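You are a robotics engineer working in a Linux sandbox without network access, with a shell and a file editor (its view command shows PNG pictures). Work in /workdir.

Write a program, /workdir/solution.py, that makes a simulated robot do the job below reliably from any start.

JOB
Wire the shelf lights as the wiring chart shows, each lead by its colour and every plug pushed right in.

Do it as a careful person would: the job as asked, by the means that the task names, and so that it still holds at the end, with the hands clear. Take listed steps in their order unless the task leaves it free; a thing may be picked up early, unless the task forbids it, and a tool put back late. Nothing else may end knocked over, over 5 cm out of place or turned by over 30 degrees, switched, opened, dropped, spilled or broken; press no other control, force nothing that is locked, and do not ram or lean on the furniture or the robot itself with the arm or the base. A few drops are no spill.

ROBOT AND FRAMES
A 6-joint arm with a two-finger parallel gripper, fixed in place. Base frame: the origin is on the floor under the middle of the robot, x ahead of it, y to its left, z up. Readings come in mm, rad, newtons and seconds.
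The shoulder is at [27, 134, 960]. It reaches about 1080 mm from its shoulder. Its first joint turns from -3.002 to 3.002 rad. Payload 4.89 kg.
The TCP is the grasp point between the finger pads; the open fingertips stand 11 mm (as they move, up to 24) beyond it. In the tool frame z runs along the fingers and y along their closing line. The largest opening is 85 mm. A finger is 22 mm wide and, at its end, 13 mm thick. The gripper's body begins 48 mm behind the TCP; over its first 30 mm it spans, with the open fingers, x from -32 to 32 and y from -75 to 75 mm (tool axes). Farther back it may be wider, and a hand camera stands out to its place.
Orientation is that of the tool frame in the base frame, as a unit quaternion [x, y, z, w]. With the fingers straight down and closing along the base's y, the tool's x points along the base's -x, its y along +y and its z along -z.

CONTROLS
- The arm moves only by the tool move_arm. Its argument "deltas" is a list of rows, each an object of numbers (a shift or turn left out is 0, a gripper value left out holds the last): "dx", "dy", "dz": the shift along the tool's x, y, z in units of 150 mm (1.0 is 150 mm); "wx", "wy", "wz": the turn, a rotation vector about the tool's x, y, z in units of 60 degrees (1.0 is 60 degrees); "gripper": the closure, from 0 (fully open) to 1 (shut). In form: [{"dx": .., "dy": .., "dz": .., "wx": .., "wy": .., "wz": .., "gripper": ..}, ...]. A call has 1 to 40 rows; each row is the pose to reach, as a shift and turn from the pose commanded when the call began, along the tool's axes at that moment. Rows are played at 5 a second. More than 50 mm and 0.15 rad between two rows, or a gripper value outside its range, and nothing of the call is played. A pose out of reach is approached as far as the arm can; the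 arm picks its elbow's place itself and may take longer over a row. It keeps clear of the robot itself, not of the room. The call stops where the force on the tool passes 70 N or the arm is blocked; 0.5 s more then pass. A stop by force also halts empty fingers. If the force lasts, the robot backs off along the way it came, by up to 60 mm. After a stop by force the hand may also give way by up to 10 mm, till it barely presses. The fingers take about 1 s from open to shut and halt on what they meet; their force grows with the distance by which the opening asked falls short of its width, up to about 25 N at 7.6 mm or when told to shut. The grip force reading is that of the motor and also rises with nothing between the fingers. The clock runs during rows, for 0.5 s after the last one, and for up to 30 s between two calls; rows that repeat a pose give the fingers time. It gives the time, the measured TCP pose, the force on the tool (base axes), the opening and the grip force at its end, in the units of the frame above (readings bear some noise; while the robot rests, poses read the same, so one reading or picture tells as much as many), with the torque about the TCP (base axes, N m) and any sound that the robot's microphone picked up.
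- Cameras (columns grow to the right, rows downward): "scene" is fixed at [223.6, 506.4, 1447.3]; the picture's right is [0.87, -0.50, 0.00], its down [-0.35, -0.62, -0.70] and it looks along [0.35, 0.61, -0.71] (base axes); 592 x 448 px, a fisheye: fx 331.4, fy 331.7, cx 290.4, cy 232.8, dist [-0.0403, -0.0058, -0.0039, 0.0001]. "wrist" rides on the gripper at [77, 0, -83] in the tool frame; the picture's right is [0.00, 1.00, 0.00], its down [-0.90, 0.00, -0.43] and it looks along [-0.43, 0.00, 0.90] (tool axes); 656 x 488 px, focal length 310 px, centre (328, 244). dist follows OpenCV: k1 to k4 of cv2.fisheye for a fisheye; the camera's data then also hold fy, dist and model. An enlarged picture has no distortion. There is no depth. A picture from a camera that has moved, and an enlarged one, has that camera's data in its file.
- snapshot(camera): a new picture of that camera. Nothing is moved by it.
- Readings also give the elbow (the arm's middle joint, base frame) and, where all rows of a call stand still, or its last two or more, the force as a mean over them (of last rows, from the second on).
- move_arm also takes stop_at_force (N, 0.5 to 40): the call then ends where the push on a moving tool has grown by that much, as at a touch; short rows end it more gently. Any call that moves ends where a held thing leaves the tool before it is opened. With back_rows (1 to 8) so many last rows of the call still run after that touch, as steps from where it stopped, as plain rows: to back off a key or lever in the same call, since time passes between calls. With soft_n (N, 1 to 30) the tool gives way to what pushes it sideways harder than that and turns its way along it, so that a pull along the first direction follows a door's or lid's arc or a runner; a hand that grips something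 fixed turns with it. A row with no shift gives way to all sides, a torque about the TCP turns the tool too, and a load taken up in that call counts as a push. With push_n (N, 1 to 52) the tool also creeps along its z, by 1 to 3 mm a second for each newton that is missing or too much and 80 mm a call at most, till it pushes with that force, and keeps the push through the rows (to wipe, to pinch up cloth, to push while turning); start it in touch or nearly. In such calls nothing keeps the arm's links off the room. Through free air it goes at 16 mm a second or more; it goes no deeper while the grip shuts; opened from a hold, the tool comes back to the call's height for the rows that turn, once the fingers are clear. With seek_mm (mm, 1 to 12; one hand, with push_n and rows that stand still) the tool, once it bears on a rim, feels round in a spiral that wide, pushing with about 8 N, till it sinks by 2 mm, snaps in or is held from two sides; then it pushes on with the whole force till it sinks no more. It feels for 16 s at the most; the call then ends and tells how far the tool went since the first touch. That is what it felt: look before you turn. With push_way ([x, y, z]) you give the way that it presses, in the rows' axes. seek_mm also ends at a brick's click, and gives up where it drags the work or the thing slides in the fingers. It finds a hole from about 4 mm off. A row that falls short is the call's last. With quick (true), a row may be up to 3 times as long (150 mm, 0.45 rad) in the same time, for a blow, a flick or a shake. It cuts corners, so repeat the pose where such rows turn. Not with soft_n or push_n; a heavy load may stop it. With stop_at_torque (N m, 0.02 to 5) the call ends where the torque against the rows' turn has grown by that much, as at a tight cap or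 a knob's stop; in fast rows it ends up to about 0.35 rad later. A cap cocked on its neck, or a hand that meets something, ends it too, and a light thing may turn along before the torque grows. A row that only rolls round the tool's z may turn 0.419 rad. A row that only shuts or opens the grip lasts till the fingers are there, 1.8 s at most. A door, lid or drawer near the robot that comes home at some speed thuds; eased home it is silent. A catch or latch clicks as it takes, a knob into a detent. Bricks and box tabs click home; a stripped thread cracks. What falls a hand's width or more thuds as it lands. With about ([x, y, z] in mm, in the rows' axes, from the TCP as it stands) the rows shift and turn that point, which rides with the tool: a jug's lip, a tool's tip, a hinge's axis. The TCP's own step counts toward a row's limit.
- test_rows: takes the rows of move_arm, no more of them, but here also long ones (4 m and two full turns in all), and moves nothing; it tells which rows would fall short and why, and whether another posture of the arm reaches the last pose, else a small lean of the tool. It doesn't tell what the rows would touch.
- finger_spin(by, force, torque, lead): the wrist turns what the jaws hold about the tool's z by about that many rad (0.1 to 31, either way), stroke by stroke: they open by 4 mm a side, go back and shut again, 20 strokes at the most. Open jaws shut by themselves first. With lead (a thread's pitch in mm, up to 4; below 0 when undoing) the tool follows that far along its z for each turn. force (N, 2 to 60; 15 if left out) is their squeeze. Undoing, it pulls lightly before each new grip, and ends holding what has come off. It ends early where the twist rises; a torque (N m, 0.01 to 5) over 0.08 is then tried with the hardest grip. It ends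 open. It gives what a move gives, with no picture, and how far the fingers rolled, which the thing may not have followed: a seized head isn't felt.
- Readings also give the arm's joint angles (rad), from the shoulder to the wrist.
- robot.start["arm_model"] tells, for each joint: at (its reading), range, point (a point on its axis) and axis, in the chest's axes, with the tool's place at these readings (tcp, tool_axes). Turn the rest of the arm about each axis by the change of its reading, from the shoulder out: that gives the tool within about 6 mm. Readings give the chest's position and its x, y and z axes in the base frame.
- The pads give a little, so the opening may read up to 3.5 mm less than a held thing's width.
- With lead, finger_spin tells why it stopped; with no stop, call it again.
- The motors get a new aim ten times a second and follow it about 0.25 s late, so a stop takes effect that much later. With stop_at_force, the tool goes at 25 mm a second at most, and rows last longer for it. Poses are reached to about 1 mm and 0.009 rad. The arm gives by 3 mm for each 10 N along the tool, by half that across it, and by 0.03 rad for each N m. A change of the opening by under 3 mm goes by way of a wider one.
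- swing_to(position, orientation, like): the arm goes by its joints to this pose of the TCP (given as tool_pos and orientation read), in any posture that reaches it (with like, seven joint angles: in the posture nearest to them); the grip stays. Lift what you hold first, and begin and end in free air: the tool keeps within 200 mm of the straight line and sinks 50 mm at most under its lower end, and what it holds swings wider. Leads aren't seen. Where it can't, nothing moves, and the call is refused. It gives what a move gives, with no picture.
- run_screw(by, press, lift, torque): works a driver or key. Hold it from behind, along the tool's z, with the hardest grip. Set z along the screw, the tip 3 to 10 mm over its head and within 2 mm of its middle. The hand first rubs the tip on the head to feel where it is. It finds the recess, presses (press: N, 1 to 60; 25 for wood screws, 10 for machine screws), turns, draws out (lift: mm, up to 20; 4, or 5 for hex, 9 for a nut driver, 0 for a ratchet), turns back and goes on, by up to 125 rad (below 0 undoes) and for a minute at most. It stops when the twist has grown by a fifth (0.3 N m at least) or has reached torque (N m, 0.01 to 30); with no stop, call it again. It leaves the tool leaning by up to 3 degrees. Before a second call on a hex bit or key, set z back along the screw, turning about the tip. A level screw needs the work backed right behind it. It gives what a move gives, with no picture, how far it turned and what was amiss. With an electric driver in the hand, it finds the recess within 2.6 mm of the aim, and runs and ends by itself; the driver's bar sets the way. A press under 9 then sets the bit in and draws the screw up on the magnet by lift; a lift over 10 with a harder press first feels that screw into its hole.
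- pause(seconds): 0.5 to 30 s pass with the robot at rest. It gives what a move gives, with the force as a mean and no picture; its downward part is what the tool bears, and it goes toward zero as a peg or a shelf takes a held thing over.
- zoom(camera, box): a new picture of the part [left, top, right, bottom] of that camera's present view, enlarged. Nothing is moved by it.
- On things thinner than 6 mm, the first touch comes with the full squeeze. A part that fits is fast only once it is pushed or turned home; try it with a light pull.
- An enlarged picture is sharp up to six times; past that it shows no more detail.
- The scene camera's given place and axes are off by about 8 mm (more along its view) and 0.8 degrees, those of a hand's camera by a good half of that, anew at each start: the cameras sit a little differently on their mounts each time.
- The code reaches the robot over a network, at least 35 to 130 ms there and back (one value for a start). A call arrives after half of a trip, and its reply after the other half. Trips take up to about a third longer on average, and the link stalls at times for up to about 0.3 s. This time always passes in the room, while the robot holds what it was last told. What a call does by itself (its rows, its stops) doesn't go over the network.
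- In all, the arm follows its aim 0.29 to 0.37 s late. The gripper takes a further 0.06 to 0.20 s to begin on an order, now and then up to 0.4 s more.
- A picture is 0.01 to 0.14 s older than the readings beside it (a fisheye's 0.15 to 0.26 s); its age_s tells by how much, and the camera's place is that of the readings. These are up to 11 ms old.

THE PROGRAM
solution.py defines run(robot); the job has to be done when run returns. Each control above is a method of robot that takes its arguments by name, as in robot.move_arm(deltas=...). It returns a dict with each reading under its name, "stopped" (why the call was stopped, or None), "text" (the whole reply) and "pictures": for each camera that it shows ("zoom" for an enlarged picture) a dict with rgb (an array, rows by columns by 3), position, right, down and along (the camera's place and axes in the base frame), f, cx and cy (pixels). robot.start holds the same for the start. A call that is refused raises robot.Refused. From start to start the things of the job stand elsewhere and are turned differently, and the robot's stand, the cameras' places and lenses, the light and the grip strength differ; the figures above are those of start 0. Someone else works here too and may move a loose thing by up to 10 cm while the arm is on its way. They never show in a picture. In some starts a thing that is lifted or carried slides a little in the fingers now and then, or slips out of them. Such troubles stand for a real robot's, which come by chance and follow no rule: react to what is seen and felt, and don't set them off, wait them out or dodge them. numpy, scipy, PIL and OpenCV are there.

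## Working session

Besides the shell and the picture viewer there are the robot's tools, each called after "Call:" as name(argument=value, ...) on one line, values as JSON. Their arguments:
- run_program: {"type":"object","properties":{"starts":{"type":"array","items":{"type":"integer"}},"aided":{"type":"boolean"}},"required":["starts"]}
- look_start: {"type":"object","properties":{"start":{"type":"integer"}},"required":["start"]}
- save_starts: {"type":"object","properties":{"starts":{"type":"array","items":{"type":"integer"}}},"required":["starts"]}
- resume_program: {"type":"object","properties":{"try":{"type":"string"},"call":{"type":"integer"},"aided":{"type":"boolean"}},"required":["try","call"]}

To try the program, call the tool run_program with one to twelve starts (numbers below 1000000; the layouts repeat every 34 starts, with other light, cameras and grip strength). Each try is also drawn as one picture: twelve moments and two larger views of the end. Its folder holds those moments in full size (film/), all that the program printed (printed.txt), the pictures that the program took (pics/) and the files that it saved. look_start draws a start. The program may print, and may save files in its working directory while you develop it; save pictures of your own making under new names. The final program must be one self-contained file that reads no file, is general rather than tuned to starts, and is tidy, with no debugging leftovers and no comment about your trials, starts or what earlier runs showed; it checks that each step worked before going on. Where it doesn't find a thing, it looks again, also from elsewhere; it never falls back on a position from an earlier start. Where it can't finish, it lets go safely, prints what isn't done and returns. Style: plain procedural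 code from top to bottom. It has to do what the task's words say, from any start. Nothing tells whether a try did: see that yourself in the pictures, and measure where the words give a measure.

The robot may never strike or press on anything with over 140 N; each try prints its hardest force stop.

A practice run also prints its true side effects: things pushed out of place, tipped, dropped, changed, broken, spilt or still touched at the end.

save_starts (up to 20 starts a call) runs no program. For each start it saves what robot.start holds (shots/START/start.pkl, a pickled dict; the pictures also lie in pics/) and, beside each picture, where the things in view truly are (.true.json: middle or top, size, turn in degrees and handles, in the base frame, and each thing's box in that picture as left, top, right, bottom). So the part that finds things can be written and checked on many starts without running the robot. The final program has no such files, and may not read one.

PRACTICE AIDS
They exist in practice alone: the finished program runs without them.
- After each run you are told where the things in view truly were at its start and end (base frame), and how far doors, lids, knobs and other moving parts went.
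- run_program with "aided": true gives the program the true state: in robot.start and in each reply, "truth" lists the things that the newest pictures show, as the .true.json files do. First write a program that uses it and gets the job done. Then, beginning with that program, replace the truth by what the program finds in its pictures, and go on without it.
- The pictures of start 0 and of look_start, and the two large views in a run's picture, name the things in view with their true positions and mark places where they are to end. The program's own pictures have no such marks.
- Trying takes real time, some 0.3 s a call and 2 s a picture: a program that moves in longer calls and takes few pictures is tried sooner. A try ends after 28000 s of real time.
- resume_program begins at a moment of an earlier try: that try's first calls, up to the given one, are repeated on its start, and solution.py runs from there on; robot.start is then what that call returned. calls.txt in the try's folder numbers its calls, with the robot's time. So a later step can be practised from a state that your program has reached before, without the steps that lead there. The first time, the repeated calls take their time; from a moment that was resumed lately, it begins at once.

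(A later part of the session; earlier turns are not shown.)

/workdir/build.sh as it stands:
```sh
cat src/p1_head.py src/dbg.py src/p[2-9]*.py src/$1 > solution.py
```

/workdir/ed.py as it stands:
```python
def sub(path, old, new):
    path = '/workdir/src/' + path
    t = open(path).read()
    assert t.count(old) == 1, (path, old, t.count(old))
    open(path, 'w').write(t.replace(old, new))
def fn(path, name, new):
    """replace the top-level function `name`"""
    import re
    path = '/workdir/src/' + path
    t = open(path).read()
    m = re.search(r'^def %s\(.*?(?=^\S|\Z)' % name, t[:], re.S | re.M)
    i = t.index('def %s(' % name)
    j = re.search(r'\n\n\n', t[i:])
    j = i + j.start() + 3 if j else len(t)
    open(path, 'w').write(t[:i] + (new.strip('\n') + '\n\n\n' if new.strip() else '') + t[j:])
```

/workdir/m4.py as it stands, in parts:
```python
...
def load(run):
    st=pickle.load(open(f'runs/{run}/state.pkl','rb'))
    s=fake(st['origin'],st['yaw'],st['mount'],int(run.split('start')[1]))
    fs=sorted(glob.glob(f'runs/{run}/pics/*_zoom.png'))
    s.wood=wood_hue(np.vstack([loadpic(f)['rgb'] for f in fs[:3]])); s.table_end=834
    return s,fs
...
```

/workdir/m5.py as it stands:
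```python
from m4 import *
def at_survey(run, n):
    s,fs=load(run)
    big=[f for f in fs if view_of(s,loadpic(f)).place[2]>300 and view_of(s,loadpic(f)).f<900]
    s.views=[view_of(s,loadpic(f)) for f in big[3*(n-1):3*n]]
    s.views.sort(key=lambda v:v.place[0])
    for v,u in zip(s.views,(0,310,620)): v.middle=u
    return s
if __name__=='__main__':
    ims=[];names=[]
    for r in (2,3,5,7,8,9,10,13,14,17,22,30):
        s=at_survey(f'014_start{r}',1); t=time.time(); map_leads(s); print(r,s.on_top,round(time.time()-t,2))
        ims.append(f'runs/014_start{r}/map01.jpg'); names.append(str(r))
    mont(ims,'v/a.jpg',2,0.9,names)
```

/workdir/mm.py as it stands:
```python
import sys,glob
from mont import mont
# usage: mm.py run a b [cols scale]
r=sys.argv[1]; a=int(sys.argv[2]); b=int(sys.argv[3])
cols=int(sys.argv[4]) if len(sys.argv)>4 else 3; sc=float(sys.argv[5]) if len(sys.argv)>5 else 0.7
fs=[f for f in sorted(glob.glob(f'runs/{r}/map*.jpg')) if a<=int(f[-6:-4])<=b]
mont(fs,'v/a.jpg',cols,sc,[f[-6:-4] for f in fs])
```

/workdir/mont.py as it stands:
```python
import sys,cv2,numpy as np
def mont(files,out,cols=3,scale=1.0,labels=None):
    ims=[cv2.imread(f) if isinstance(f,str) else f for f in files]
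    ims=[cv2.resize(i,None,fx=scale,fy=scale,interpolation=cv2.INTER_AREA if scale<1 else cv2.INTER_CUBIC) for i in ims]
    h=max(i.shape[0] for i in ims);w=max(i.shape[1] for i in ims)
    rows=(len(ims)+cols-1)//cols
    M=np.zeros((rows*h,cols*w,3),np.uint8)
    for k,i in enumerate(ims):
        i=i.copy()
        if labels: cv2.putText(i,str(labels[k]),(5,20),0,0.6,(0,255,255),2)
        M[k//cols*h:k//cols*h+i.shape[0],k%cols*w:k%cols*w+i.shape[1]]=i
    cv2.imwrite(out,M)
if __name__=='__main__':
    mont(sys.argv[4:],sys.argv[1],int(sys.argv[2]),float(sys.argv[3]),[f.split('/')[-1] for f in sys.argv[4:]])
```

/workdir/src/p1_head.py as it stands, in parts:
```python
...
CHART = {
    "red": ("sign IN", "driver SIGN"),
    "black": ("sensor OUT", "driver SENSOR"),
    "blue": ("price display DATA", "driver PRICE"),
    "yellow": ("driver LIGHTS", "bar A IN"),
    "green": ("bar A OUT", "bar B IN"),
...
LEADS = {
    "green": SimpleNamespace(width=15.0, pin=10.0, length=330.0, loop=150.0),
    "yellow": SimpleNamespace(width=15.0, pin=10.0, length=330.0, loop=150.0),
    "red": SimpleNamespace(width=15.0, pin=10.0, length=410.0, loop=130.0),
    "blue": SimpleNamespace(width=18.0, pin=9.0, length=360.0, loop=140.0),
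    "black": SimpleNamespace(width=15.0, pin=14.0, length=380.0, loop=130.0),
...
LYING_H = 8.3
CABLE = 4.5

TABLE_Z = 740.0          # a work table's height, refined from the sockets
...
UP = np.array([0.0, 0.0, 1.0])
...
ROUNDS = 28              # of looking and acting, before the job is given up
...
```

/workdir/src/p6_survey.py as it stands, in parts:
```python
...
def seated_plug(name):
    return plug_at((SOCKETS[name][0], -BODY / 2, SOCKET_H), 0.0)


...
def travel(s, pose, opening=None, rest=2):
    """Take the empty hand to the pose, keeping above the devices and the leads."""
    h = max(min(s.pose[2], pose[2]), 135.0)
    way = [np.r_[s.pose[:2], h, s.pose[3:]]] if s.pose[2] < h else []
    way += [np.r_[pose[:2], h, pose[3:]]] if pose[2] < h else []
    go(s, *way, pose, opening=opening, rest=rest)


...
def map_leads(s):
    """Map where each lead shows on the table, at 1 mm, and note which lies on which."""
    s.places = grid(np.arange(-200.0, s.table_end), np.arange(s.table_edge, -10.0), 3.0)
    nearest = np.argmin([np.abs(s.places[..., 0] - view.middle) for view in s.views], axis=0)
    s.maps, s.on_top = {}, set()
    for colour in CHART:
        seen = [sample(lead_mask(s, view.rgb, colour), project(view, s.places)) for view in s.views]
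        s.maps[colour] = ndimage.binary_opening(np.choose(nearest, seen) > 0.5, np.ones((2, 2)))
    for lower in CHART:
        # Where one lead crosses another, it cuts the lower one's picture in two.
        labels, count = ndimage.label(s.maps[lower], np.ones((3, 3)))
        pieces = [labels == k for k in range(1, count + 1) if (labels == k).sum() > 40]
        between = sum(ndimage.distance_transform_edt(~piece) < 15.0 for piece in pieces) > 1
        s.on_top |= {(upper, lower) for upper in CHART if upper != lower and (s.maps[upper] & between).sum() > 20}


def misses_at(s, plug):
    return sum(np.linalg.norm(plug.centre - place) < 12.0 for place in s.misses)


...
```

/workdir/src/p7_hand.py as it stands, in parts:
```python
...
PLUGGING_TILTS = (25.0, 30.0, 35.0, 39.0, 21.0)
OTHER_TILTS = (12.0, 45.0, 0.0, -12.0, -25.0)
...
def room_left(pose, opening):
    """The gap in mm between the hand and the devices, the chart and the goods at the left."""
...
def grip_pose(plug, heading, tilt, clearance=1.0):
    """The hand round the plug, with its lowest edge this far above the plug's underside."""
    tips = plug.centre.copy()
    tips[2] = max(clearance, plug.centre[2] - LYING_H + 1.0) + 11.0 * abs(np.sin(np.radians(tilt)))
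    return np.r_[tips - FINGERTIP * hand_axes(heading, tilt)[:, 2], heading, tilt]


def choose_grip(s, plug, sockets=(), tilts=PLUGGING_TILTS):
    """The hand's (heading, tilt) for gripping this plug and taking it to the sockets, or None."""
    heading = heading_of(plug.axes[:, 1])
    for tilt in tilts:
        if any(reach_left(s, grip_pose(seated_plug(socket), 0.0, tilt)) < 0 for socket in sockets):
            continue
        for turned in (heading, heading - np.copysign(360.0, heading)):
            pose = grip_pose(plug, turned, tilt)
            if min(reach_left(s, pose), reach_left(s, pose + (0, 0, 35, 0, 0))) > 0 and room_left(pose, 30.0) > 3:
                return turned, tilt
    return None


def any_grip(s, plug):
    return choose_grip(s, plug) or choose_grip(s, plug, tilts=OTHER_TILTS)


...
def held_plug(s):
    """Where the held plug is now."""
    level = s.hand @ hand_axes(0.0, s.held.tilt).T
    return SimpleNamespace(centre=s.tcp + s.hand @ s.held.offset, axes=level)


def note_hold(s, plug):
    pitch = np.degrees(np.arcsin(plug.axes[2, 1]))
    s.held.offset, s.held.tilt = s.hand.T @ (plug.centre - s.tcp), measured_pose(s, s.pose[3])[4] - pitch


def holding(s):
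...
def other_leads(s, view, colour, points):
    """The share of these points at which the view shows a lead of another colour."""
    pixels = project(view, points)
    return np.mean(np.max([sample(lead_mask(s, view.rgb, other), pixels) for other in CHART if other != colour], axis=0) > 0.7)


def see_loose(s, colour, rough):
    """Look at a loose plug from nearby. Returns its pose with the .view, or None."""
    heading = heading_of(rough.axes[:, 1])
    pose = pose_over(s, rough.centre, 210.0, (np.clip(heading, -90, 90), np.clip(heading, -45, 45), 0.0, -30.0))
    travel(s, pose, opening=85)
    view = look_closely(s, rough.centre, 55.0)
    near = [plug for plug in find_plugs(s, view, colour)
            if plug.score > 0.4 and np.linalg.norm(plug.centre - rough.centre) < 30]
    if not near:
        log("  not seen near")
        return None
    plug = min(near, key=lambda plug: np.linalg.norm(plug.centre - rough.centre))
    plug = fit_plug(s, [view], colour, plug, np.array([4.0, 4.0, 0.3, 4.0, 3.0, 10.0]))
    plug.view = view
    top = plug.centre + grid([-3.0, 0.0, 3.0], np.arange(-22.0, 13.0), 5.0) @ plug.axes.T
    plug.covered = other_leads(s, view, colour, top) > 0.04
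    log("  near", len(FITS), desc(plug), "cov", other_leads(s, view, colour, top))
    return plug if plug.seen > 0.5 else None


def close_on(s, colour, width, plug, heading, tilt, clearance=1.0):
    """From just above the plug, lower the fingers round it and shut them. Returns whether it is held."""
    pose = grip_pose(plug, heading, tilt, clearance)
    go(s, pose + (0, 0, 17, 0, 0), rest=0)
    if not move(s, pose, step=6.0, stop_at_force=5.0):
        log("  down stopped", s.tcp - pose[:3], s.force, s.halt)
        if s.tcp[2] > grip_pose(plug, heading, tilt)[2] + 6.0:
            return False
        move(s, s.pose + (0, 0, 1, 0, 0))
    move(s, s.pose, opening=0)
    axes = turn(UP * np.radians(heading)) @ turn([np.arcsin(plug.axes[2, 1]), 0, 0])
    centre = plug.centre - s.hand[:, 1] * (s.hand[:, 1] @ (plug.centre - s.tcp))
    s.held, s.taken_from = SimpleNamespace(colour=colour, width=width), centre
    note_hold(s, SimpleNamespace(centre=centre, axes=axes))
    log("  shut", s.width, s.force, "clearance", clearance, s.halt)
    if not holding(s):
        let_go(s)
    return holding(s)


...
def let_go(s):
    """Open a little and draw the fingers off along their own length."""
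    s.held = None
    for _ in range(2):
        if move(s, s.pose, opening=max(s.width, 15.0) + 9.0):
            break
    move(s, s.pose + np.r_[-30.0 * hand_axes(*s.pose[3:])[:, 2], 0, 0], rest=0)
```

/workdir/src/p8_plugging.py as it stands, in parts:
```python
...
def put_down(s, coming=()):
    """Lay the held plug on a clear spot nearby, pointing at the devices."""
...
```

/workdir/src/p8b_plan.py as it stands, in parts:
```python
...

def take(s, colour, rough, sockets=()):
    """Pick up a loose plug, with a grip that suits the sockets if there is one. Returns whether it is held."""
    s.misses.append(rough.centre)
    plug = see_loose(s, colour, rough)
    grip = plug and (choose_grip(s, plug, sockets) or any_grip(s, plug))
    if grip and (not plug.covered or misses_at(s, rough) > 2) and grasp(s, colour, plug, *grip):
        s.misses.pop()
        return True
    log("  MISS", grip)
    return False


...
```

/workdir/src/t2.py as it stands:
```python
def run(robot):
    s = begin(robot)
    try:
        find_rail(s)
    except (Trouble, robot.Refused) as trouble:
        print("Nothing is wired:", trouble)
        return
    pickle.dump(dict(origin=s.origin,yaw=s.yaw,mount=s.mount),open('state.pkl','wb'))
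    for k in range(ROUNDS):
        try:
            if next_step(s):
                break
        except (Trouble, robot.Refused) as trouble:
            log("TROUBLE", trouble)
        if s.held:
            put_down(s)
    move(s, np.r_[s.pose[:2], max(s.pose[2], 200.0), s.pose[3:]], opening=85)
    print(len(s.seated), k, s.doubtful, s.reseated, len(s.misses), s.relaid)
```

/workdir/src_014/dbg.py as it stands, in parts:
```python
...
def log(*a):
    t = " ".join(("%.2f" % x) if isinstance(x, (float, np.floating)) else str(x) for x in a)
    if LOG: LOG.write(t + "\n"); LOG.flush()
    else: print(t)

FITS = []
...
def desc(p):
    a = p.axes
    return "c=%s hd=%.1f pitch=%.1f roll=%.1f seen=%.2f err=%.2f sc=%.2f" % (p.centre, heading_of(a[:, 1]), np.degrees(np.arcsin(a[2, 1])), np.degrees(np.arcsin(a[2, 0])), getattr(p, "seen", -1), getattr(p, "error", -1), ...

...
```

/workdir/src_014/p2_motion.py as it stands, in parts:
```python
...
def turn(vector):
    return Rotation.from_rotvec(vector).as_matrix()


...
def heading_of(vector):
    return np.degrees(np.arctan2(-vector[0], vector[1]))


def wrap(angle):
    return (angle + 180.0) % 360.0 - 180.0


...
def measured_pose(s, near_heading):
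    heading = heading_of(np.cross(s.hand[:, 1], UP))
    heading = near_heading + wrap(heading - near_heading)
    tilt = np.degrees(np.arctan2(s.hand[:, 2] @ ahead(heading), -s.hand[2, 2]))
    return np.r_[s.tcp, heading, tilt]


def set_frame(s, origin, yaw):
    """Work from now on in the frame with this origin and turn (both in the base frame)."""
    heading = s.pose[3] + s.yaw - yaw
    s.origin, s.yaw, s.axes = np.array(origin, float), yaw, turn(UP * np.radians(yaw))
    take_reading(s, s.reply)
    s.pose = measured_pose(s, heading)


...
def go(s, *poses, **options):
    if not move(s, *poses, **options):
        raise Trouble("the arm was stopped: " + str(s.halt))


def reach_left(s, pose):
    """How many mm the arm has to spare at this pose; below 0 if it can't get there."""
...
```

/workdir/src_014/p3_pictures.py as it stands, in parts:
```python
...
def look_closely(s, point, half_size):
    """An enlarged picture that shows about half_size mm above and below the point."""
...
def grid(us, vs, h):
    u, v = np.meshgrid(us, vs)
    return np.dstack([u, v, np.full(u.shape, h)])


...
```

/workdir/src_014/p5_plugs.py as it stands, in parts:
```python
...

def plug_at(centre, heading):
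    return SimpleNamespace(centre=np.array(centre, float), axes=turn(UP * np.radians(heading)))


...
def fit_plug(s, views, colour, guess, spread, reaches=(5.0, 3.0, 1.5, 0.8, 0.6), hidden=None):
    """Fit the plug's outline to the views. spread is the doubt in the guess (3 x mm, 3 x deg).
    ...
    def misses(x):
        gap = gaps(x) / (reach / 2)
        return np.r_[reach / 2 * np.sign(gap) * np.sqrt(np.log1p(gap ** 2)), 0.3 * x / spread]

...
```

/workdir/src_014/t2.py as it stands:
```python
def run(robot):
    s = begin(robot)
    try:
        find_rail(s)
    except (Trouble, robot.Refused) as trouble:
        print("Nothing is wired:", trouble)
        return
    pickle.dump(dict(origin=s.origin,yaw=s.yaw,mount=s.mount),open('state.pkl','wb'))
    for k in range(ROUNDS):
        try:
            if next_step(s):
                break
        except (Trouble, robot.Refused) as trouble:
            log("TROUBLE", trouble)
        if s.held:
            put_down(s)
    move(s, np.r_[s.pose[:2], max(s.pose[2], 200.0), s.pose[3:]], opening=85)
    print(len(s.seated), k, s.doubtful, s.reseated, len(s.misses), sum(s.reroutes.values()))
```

View /workdir/v/a.jpg

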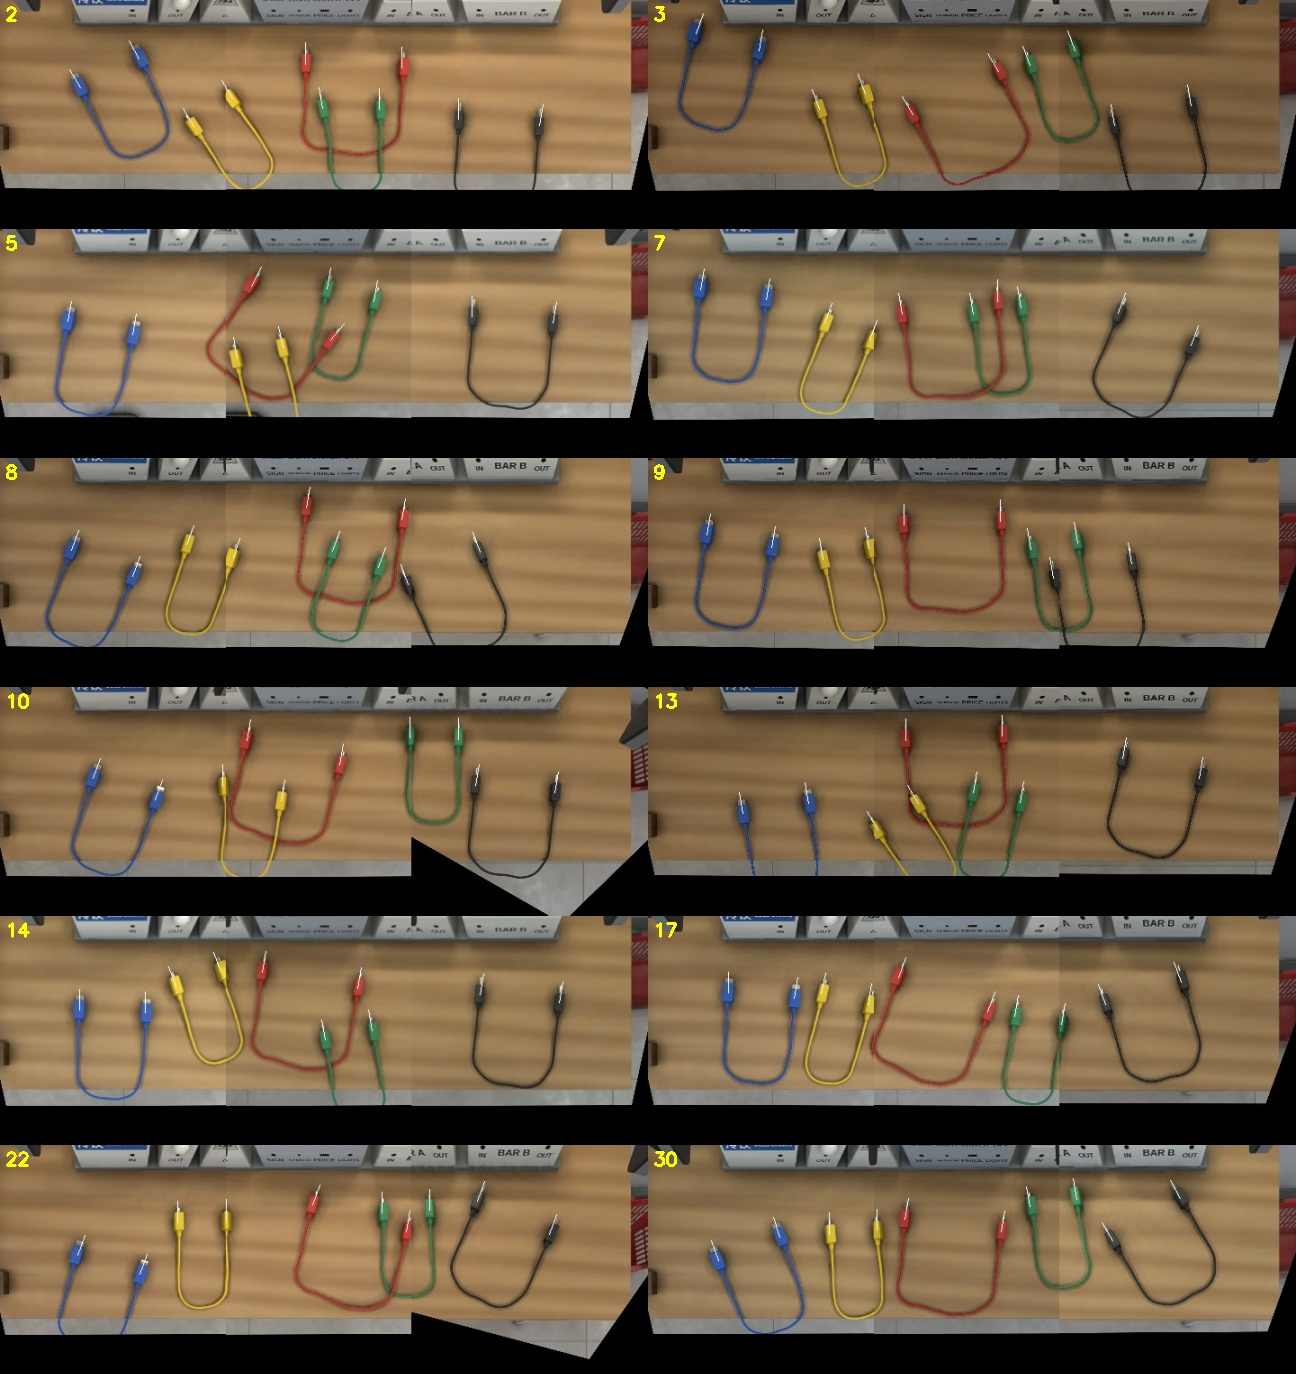

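```bash
cd /workdir && python - <<'EOF'
from ed import *
sub('p6_survey.py', '''    for lower in CHART:
''', '''    s.maps["black"] &= ~ndimage.binary_dilation(s.maps["blue"], iterations=2)
    for lower in CHART:
''')
EOF
python m5.py | sed -n 3p
cat > mk3.py <<'EOF'
import pickle,sys
# usage: mk3.py run "colour,colour,..." [extra sockets] rounds
st=pickle.load(open(f'runs/{sys.argv[1]}/state.pkl','rb'))
t=open('src/t2.py').read()
a=t.index('    try:\n        find_rail'); b=t.index('    pickle.dump')
t=t[:a]+f'''    s.mount=np.array({list(map(float,st['mount']))})
    set_frame(s,{list(map(float,st['origin']))},{float(st['yaw'])})
    s.pose[3]=wrap(s.pose[3])
    for c in {sys.argv[2].split(',')!r}:
        if c in CHART:
            for n in CHART[c]: s.seated[n]=c
        elif c: s.seated[c]=next(k for k in CHART if c in CHART[k])
'''+t[b:]
t=t.replace('range(ROUNDS)',f'range({sys.argv[3]})')
t=t.replace('def run(robot):\n','''def run(robot):
    if "wrist" not in robot.start.get("pictures", {}): robot.start["pictures"] = robot.snapshot(camera="wrist")["pictures"]
''')
open('src/t3.py','w').write(t)
EOF
python mk3.py 014_start17 red,black,blue,yellow 5 && sh build.sh t3.py; grep -E " 61[0-9]\.| 62[0-2]\." runs/014_start17/calls.txt; python -c "
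import pickle; d=pickle.load(open('shots/0/start.pkl','rb')); print(d.keys())"
```

```text
5 {('red', 'green'), ('yellow', 'red')} 1.06
272 610.7 s move_arm
273 612.7 s move_arm
274 613.6 s move_arm
275 616.6 s move_arm
276 616.7 s zoom
277 619.3 s move_arm
278 619.4 s zoom
279 622.2 s move_arm
280 622.3 s zoom
dict_keys(['stopped', 'text', 'time', 'tool_pos', 'orientation', 'ft_force', 'moment', 'width', 'finger_force', 'joint angles', 'elbow', 'chest position', 'chest axes', 'pictures', 'arm_model'])
```

```bash
cd /workdir && python - <<'EOF'
t=open('mk3.py').read()
t=t.replace("""t=t.replace('def run(robot):\\n','''def run(robot):
""","""pt=list(map(float,pickle.load(open('shots/%d/start.pkl'%(int(sys.argv[1].split('start')[1])%34),'rb'))['arm_model']['point'][0]))
t=t.replace('def run(robot):\\n',f'''def run(robot):
    robot.start["arm_model"] = dict(point=[{pt}])
""").replace('robot.start.get("pictures", {})','robot.start.get("pictures", ())')
open('mk3.py','w').write(t)
EOF
python mk3.py 014_start17 red,black,blue,yellow 5 && sh build.sh t3.py; tail -28 solution.py | head -14
```

```text
    take_reading(s, start)
    s.pose = measured_pose(s, -90.0)
    s.aim = (s.origin + s.tcp, s.hand)
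    return s


def run(robot):
    robot.start["arm_model"] = dict(point=[[60.0, 0.0, 0.0]])
    if "wrist" not in robot.start.get("pictures", ()): robot.start["pictures"] = robot.snapshot(camera="wrist")["pictures"]
    s = begin(robot)
    s.mount=np.array([0.7655938496590741, 3.1812814715741906, 4.153916889609264, 0.004122031666366258, -0.00612318009751735, 0.00210769062787115])
    set_frame(s,[85.22009917523056, 797.2616783308547, 739.8661977289888],-0.029043610667457614)
    s.pose[3]=wrap(s.pose[3])
    for c in ['red', 'black', 'blue', 'yellow']:
```

Call:
resume_program(try="014_start17", call=275)

```text
start 17: the program ran to its end; ended at 938 s after 88 calls; force stops 0; side effects: none; picture: runs/015_start17/film.png
truly, at the start (base frame, mm): red lead middle [320.0, 611.0, 743.0]; red plug middle [283.0, 735.0, 747.0], turned -21.0 degrees; red plug middle [432.0, 677.0, 747.0], turned -21.0 degrees; black lead middle [720.0, 613.0, 743.0]; black plug middle [628.0, 691.0, 747.0], turned 17.0 degrees; black plug middle [755.0, 729.0, 747.0], turned 17.0 degrees; blue lead middle [45.0, 609.0, 743.0]; blue plug middle [-1.0, 709.0, 747.0], turned -5.0 degrees; blue plug middle [109.0, 699.0, 747.0], turned -5.0 degrees; yellow lead middle [172.0, 610.0, 743.0]; yellow plug middle [154.0, 708.0, 747.0], turned -13.0 degrees; yellow plug middle [232.0, 689.0, 747.0], turned -13.0 degrees; green lead middle [501.0, 574.0, 743.0]; green plug middle [476.0, 669.0, 747.0], turned -9.0 degrees; green plug middle [555.0, 656.0, 747.0], turned -9.0 degrees
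truly, at the end (base frame, mm): red lead middle [207.0, 696.0, 761.0]; red plug middle [85.0, 783.0, 784.0], turned 0.0 degrees; red plug middle [328.0, 783.0, 784.0], turned 0.0 degrees; black lead middle [261.0, 697.0, 765.0]; black plug middle [153.0, 785.0, 784.0], turned 0.0 degrees; black plug middle [366.0, 785.0, 784.0], turned 0.0 degrees; blue lead middle [318.0, 695.0, 768.0]; blue plug middle [404.0, 782.0, 784.0], turned 0.0 degrees; blue plug middle [240.0, 782.0, 784.0], turned -180.0 degrees; yellow lead middle [472.0, 695.0, 764.0]; yellow plug middle [442.0, 783.0, 784.0], turned 0.0 degrees; yellow plug middle [507.0, 783.0, 784.0], turned 0.0 degrees; green lead middle [601.0, 574.0, 771.0]; green plug middle [608.0, 655.0, 756.0], turned 66.0 degrees; wiring chart middle [390.0, 1047.0, 953.0], turned 0.0 degrees
8 4 [] [] 2 ['green']
```

```bash
cd /workdir && grep -v -E "on top|SURVEY" runs/015_start17/log.txt | sed -e 's/  */ /g' | cut -c1-170; python mm.py 015_start17 1 5 2 0.9
```

```text
table -250.00 834.00
 loose green [([356.0, -149.0], -50, 0.88), ([350.0, -127.0], -80, 0.87)]
PINCH green [ 299.6 -193.86 8.3 ] (np.float64(-55.64763006657796), 0.0)
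 shut 2.80 [-0.3 -0. 1.2] clearance 1.00 None
 straight 480.00 -195.00
 carried True None [ 298. -105.7 345. ] [-0.2 -0.4 -0.4] 2.80
 carried True None [ 249.34 -196.87 21.1 ] [-0.6 0.4 0.5] 2.80
 loose green [([400.0, -162.0], -50, 1.0), ([214.0, -171.0], 40, 0.91)]
ORDER green [] 1.06 682.60
FIRST green [ 213.85 -171.27 8.3 ]
 near 1 c=[ 215.5 -170.85 8.21] hd=48.3 pitch=-3.7 roll=-2.0 seen=0.71 err=0.11 sc=-1.00 cov 0.00
 over 2 c=[ 214.32 -169.38 3.61] hd=48.6 pitch=10.2 roll=-5.6 seen=0.55 err=0.15 sc=-1.00 tilt 25.00
 MISS (np.float64(48.27069856999614), 25.0)
 loose green [([400.0, -162.0], -50, 1.0), ([214.0, -171.0], 40, 0.91)]
ORDER green [] 6.16 701.20
FIRST green [ 213.76 -171.3 8.3 ]
 near 3 c=[ 215.3 -170.48 8.21] hd=47.9 pitch=-1.4 roll=-1.7 seen=0.73 err=0.10 sc=-1.00 cov 0.00
 over 4 c=[ 215.01 -170.49 13.53] hd=47.0 pitch=-35.2 roll=0.0 seen=0.93 err=0.04 sc=-1.00 tilt 25.00
 shut 14.50 [-0.1 -0.1 1. ] clearance 1.00 None
 landing (np.float64(14.752559075104848), 'bar A OUT', np.float64(645.0), np.float64(-185.0))
 hoist (np.float64(645.0), np.float64(-185.0)) bar A OUT
 carried True None [ 215.36 -106.3 344.84] [-0.5 -0.5 0. ] 14.50
 carried True None [ 514.91 -135.05 151.24] [-0.6 -0.3 -0.1] 14.50
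 held 5 c=[ 518.74 -111.48 60.09] hd=-0.6 pitch=-31.7 roll=0.4 seen=0.17 err=0.52 sc=-1.00 shift [ 0. -1.2 -1.87] w 14.50
 held 6 c=[ 518.73 -113.31 59.84] hd=-0.7 pitch=-39.6 roll=0.4 seen=0.11 err=0.16 sc=-1.00 shift [ 0. -2.84 -2.73] w 14.50
 loose green [([614.0, -200.0], -80, 0.98), ([522.0, -139.0], -30, 0.76)]
ORDER green [] 0.11 792.60
FIRST green [ 521.87 -138.83 8.3 ]
 near 7 c=[ 526.13 -141.56 8.25] hd=-11.8 pitch=-28.3 roll=-5.7 seen=0.93 err=0.09 sc=-1.00 cov 0.00
 over 8 c=[ 525.05 -142.7 15.41] hd=-13.7 pitch=-36.7 roll=-2.4 seen=0.94 err=0.06 sc=-1.00 tilt 25.00
 shut 15.10 [-0.2 0.9 0.7] clearance 1.00 None
 landing (np.float64(0.2839291897598571), 'bar A OUT', np.float64(645.0), np.float64(-185.0))
 hoist (np.float64(645.0), np.float64(-185.0)) bar A OUT
 carried True None [ 525.91 -104.22 344.47] [-0.6 0.2 -0.8] 15.00
 carried True None [ 511.52 -134.83 150.27] [-0.6 0.5 -0.5] 15.00
 held 9 c=[ 517.76 -108.73 59.72] hd=-0.1 pitch=-21.2 roll=0.1 seen=0.15 err=0.21 sc=-1.00 shift [-0.13 -0.03 -0.78] w 15.00
 held 10 c=[ 517.87 -108.35 63.55] hd=-0.1 pitch=-24.7 roll=0.2 seen=0.44 err=0.05 sc=-1.00 shift [-0.01 -1. 2.94] w 15.00
 loose green [([611.0, -200.0], -80, 1.0), ([524.0, -138.0], -40, 0.76)]
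ORDER green [] 0.11 869.20
FIRST green [ 524.45 -137.88 8.3 ]
 near 11 c=[ 525.83 -141.21 8.29] hd=-13.9 pitch=-30.0 roll=-7.0 seen=1.00 err=0.09 sc=-1.00 cov 0.00
 over 12 c=[ 524.59 -142.37 15.65] hd=-15.7 pitch=-37.5 roll=-3.3 seen=0.94 err=0.06 sc=-1.00 tilt 25.00
 shut 15.20 [ 0. -0.5 0.3] clearance 1.00 None
 landing (np.float64(0.19891906254819106), 'bar A OUT', np.float64(645.0), np.float64(-185.0))
 hoist (np.float64(645.0), np.float64(-185.0)) bar A OUT
 carried True None [ 524.27 -102.7 345.61] [ 0. -0.7 0. ] 15.00
 carried True None [ 513.49 -133.29 148.65] [-0.1 -0.1 0.2] 15.00
 held 13 c=[ 516.16 -108.31 60.46] hd=0.2 pitch=-19.4 roll=-0.1 seen=0.60 err=0.02 sc=-1.00 shift [-0.02 -0.4 2.3 ] w 15.00
 held 14 c=[ 516.24 -109.1 62.27] hd=0.2 pitch=-27.5 roll=-0.1 seen=0.92 err=0.01 sc=-1.00 shift [ 0.06 -1.76 3.73] w 15.00
 hold [-4.36 -0.06 16.93] 70.34 room -35.73 reach 85.58
```

View /workdir/v/a.jpg

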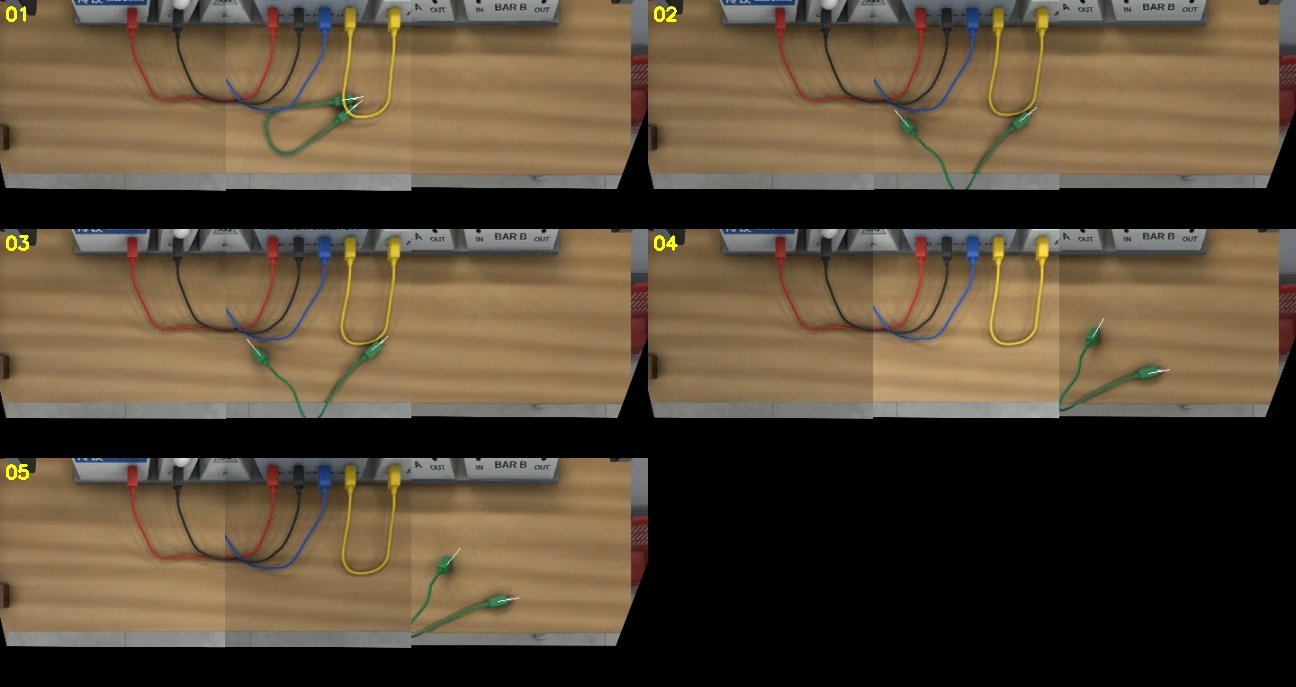

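```bash
cd /workdir && python - <<'EOF'
from ed import *
sub('p1_head.py', 'CABLE = 4.5\n', 'CABLE = 3.5              # the opening with a cable in the fingers\n')
sub('p5_plugs.py', '''def plug_at(centre, heading):
    return SimpleNamespace(centre=np.array(centre, float), axes=turn(UP * np.radians(heading)))
''', '''def plug_at(centre, heading, pitch=0.0):
    return SimpleNamespace(centre=np.array(centre, float),
                           axes=turn(UP * np.radians(heading)) @ turn([np.radians(pitch), 0.0, 0.0]))


def pitch_of(plug):
    return np.degrees(np.arcsin(plug.axes[2, 1]))
''')
fn('p7_hand.py', 'choose_grip', '''
def choose_grip(s, plug, sockets=(), tilts=PLUGGING_TILTS):
    """The hand's (heading, tilt) for gripping this plug and taking it to the sockets, or None."""
    heading = heading_of(plug.axes[:, 1])
    for tilt in tilts:
        if any(reach_left(s, grip_pose(seated_plug(socket), 0.0, tilt)) < 0 for socket in sockets):
            continue
        for turned in (heading, heading - np.copysign(360.0, heading)):
            pose = grip_pose(plug, turned, tilt + pitch_of(plug))
            if min(reach_left(s, pose), reach_left(s, pose + (0, 0, 35, 0, 0))) > 0 and room_left(pose, 30.0) > 3:
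                return pose[3], pose[4]
    return None
''')
fn('p7_hand.py', 'any_grip', '''
def any_grip(s, plug, sockets=()):
    """A grip that suits the sockets if there is one, or else one for moving the plug."""
    return choose_grip(s, plug, sockets) or choose_grip(s, plug) or choose_grip(s, plug, tilts=OTHER_TILTS)
''')
fn('p7_hand.py', 'note_hold', '''
def note_hold(s, plug):
    s.held.offset = s.hand.T @ (plug.centre - s.tcp)
    s.held.tilt = measured_pose(s, s.pose[3])[4] - pitch_of(plug)
''')
sub('p7_hand.py', '''    plug = min(near, key=lambda plug: np.linalg.norm(plug.centre - rough.centre))
    plug = fit_plug(s, [view], colour, plug, np.array([4.0, 4.0, 0.3, 4.0, 3.0, 10.0]))
''', '''    lying = min(near, key=lambda plug: np.linalg.norm(plug.centre - rough.centre))
    plug = fit_plug(s, [view], colour, lying, np.array([4.0, 4.0, 0.3, 4.0, 3.0, 10.0]))
    for pitch in (-35.0, -18.0, 18.0):
        # A bent cable, or another lead, may prop the plug up.
        if plug.seen < 0.85:
            guess = plug_at(lying.centre + UP * abs(pitch) / 5.0, heading_of(lying.axes[:, 1]), pitch)
            propped = fit_plug(s, [view], colour, guess, np.array([4.0, 4.0, 2.0, 4.0, 10.0, 10.0]))
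            plug = propped if propped.seen > plug.seen + 0.1 else plug
''')
sub('p7_hand.py', '''    axes = turn(UP * np.radians(heading)) @ turn([np.arcsin(plug.axes[2, 1]), 0, 0])
''', '')
sub('p7_hand.py', 'note_hold(s, SimpleNamespace(centre=centre, axes=axes))', 'note_hold(s, plug_at(centre, heading, pitch_of(plug)))')
fn('p7_hand.py', 'grasp', '''
def grasp(s, colour, plug, sockets):
    """Look once more from just above a loose plug, then grip it. Returns whether it is held."""
    width, first_view, grip = LEADS[colour].width, plug.view, any_grip(s, plug, sockets)
    if not grip:
        return False
    travel(s, grip_pose(plug, *grip) + (0, 0, 32, 0, 0), opening=width + 12.0)
    view = look_closely(s, plug.centre, 30.0)
    plug = fit_plug(s, [first_view, view], colour, plug, np.array([4.0, 4.0, 4.0, 10.0, 10.0, 10.0]))
    grip = any_grip(s, plug, sockets)
    log("  over", len(FITS), desc(plug), "grip", grip and np.array(grip))
    if plug.seen < 0.6 or not grip:
        return False
    beside = grid(np.outer([-1, 1], width / 2 + np.arange(2.0, 20.0)).ravel(), np.arange(-16.0, 10.0), -6.0)
    crowded = other_leads(s, first_view, colour, plug.centre + beside @ plug.axes.T) > 0.005
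    return close_on(s, colour, width, plug, *grip, 5.0 if crowded else 1.0)
''')
sub('p7_hand.py', '''    go(s, pose + (0, 0, 17, 0, 0), rest=0)
''', '''    go(s, pose + (0, 0, 30, 0, 0), pose + (0, 0, 17, 0, 0), rest=0)
''')
fn('p8b_plan.py', 'take', '''
def take(s, colour, rough, sockets=()):
    """Pick up a loose plug, with a grip that suits the sockets if there is one. Returns whether it is held."""
    s.misses.append(rough.centre)
    plug = see_loose(s, colour, rough)
    if plug and (not plug.covered or misses_at(s, rough) > 2) and grasp(s, colour, plug, sockets):
        s.misses.pop()
        return True
    log("  MISS")
    return False
''')
sub('t2.py', '''            put_down(s)
''', '''            put_down(s)
            s.misses.append(s.left_at)
''')
sub('p7_hand.py', '''    s.held = None
    for _ in range(2):''', '''    s.left_at, s.held = held_plug(s).centre, None
    for _ in range(2):''')
EOF
python mk3.py 014_start17 red,black,blue,yellow 5 && sh build.sh t3.py
```

```text
(no output)
```

Call:
resume_program(try="014_start17", call=275)

```text
start 17: the program ran to its end; ended at 834 s after 95 calls; force stops 0; side effects: none; picture: runs/016_start17/film.png
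truly, at the start (base frame, mm): red lead middle [320.0, 611.0, 743.0]; red plug middle [283.0, 735.0, 747.0], turned -21.0 degrees; red plug middle [432.0, 677.0, 747.0], turned -21.0 degrees; black lead middle [720.0, 613.0, 743.0]; black plug middle [628.0, 691.0, 747.0], turned 17.0 degrees; black plug middle [755.0, 729.0, 747.0], turned 17.0 degrees; blue lead middle [45.0, 609.0, 743.0]; blue plug middle [-1.0, 709.0, 747.0], turned -5.0 degrees; blue plug middle [109.0, 699.0, 747.0], turned -5.0 degrees; yellow lead middle [172.0, 610.0, 743.0]; yellow plug middle [154.0, 708.0, 747.0], turned -13.0 degrees; yellow plug middle [232.0, 689.0, 747.0], turned -13.0 degrees; green lead middle [501.0, 574.0, 743.0]; green plug middle [476.0, 669.0, 747.0], turned -9.0 degrees; green plug middle [555.0, 656.0, 747.0], turned -9.0 degrees
truly, at the end (base frame, mm): red lead middle [207.0, 696.0, 761.0]; red plug middle [85.0, 783.0, 784.0], turned 0.0 degrees; red plug middle [328.0, 783.0, 784.0], turned 0.0 degrees; black lead middle [261.0, 697.0, 765.0]; black plug middle [153.0, 785.0, 784.0], turned 0.0 degrees; black plug middle [366.0, 785.0, 784.0], turned 0.0 degrees; blue lead middle [318.0, 695.0, 768.0]; blue plug middle [404.0, 782.0, 784.0], turned 0.0 degrees; blue plug middle [240.0, 782.0, 784.0], turned -180.0 degrees; yellow lead middle [472.0, 695.0, 764.0]; yellow plug middle [442.0, 783.0, 784.0], turned 0.0 degrees; yellow plug middle [507.0, 783.0, 784.0], turned 0.0 degrees; green lead middle [630.0, 698.0, 775.0]; green plug middle [667.0, 783.0, 784.0], turned 90.0 degrees; green plug middle [603.0, 783.0, 784.0], turned 0.0 degrees; wiring chart middle [390.0, 1047.0, 953.0], turned 0.0 degrees
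10 3 [] [] 1 ['green']
```

```bash
cd /workdir && sh build.sh t2.py
```

```text
(no output)
```

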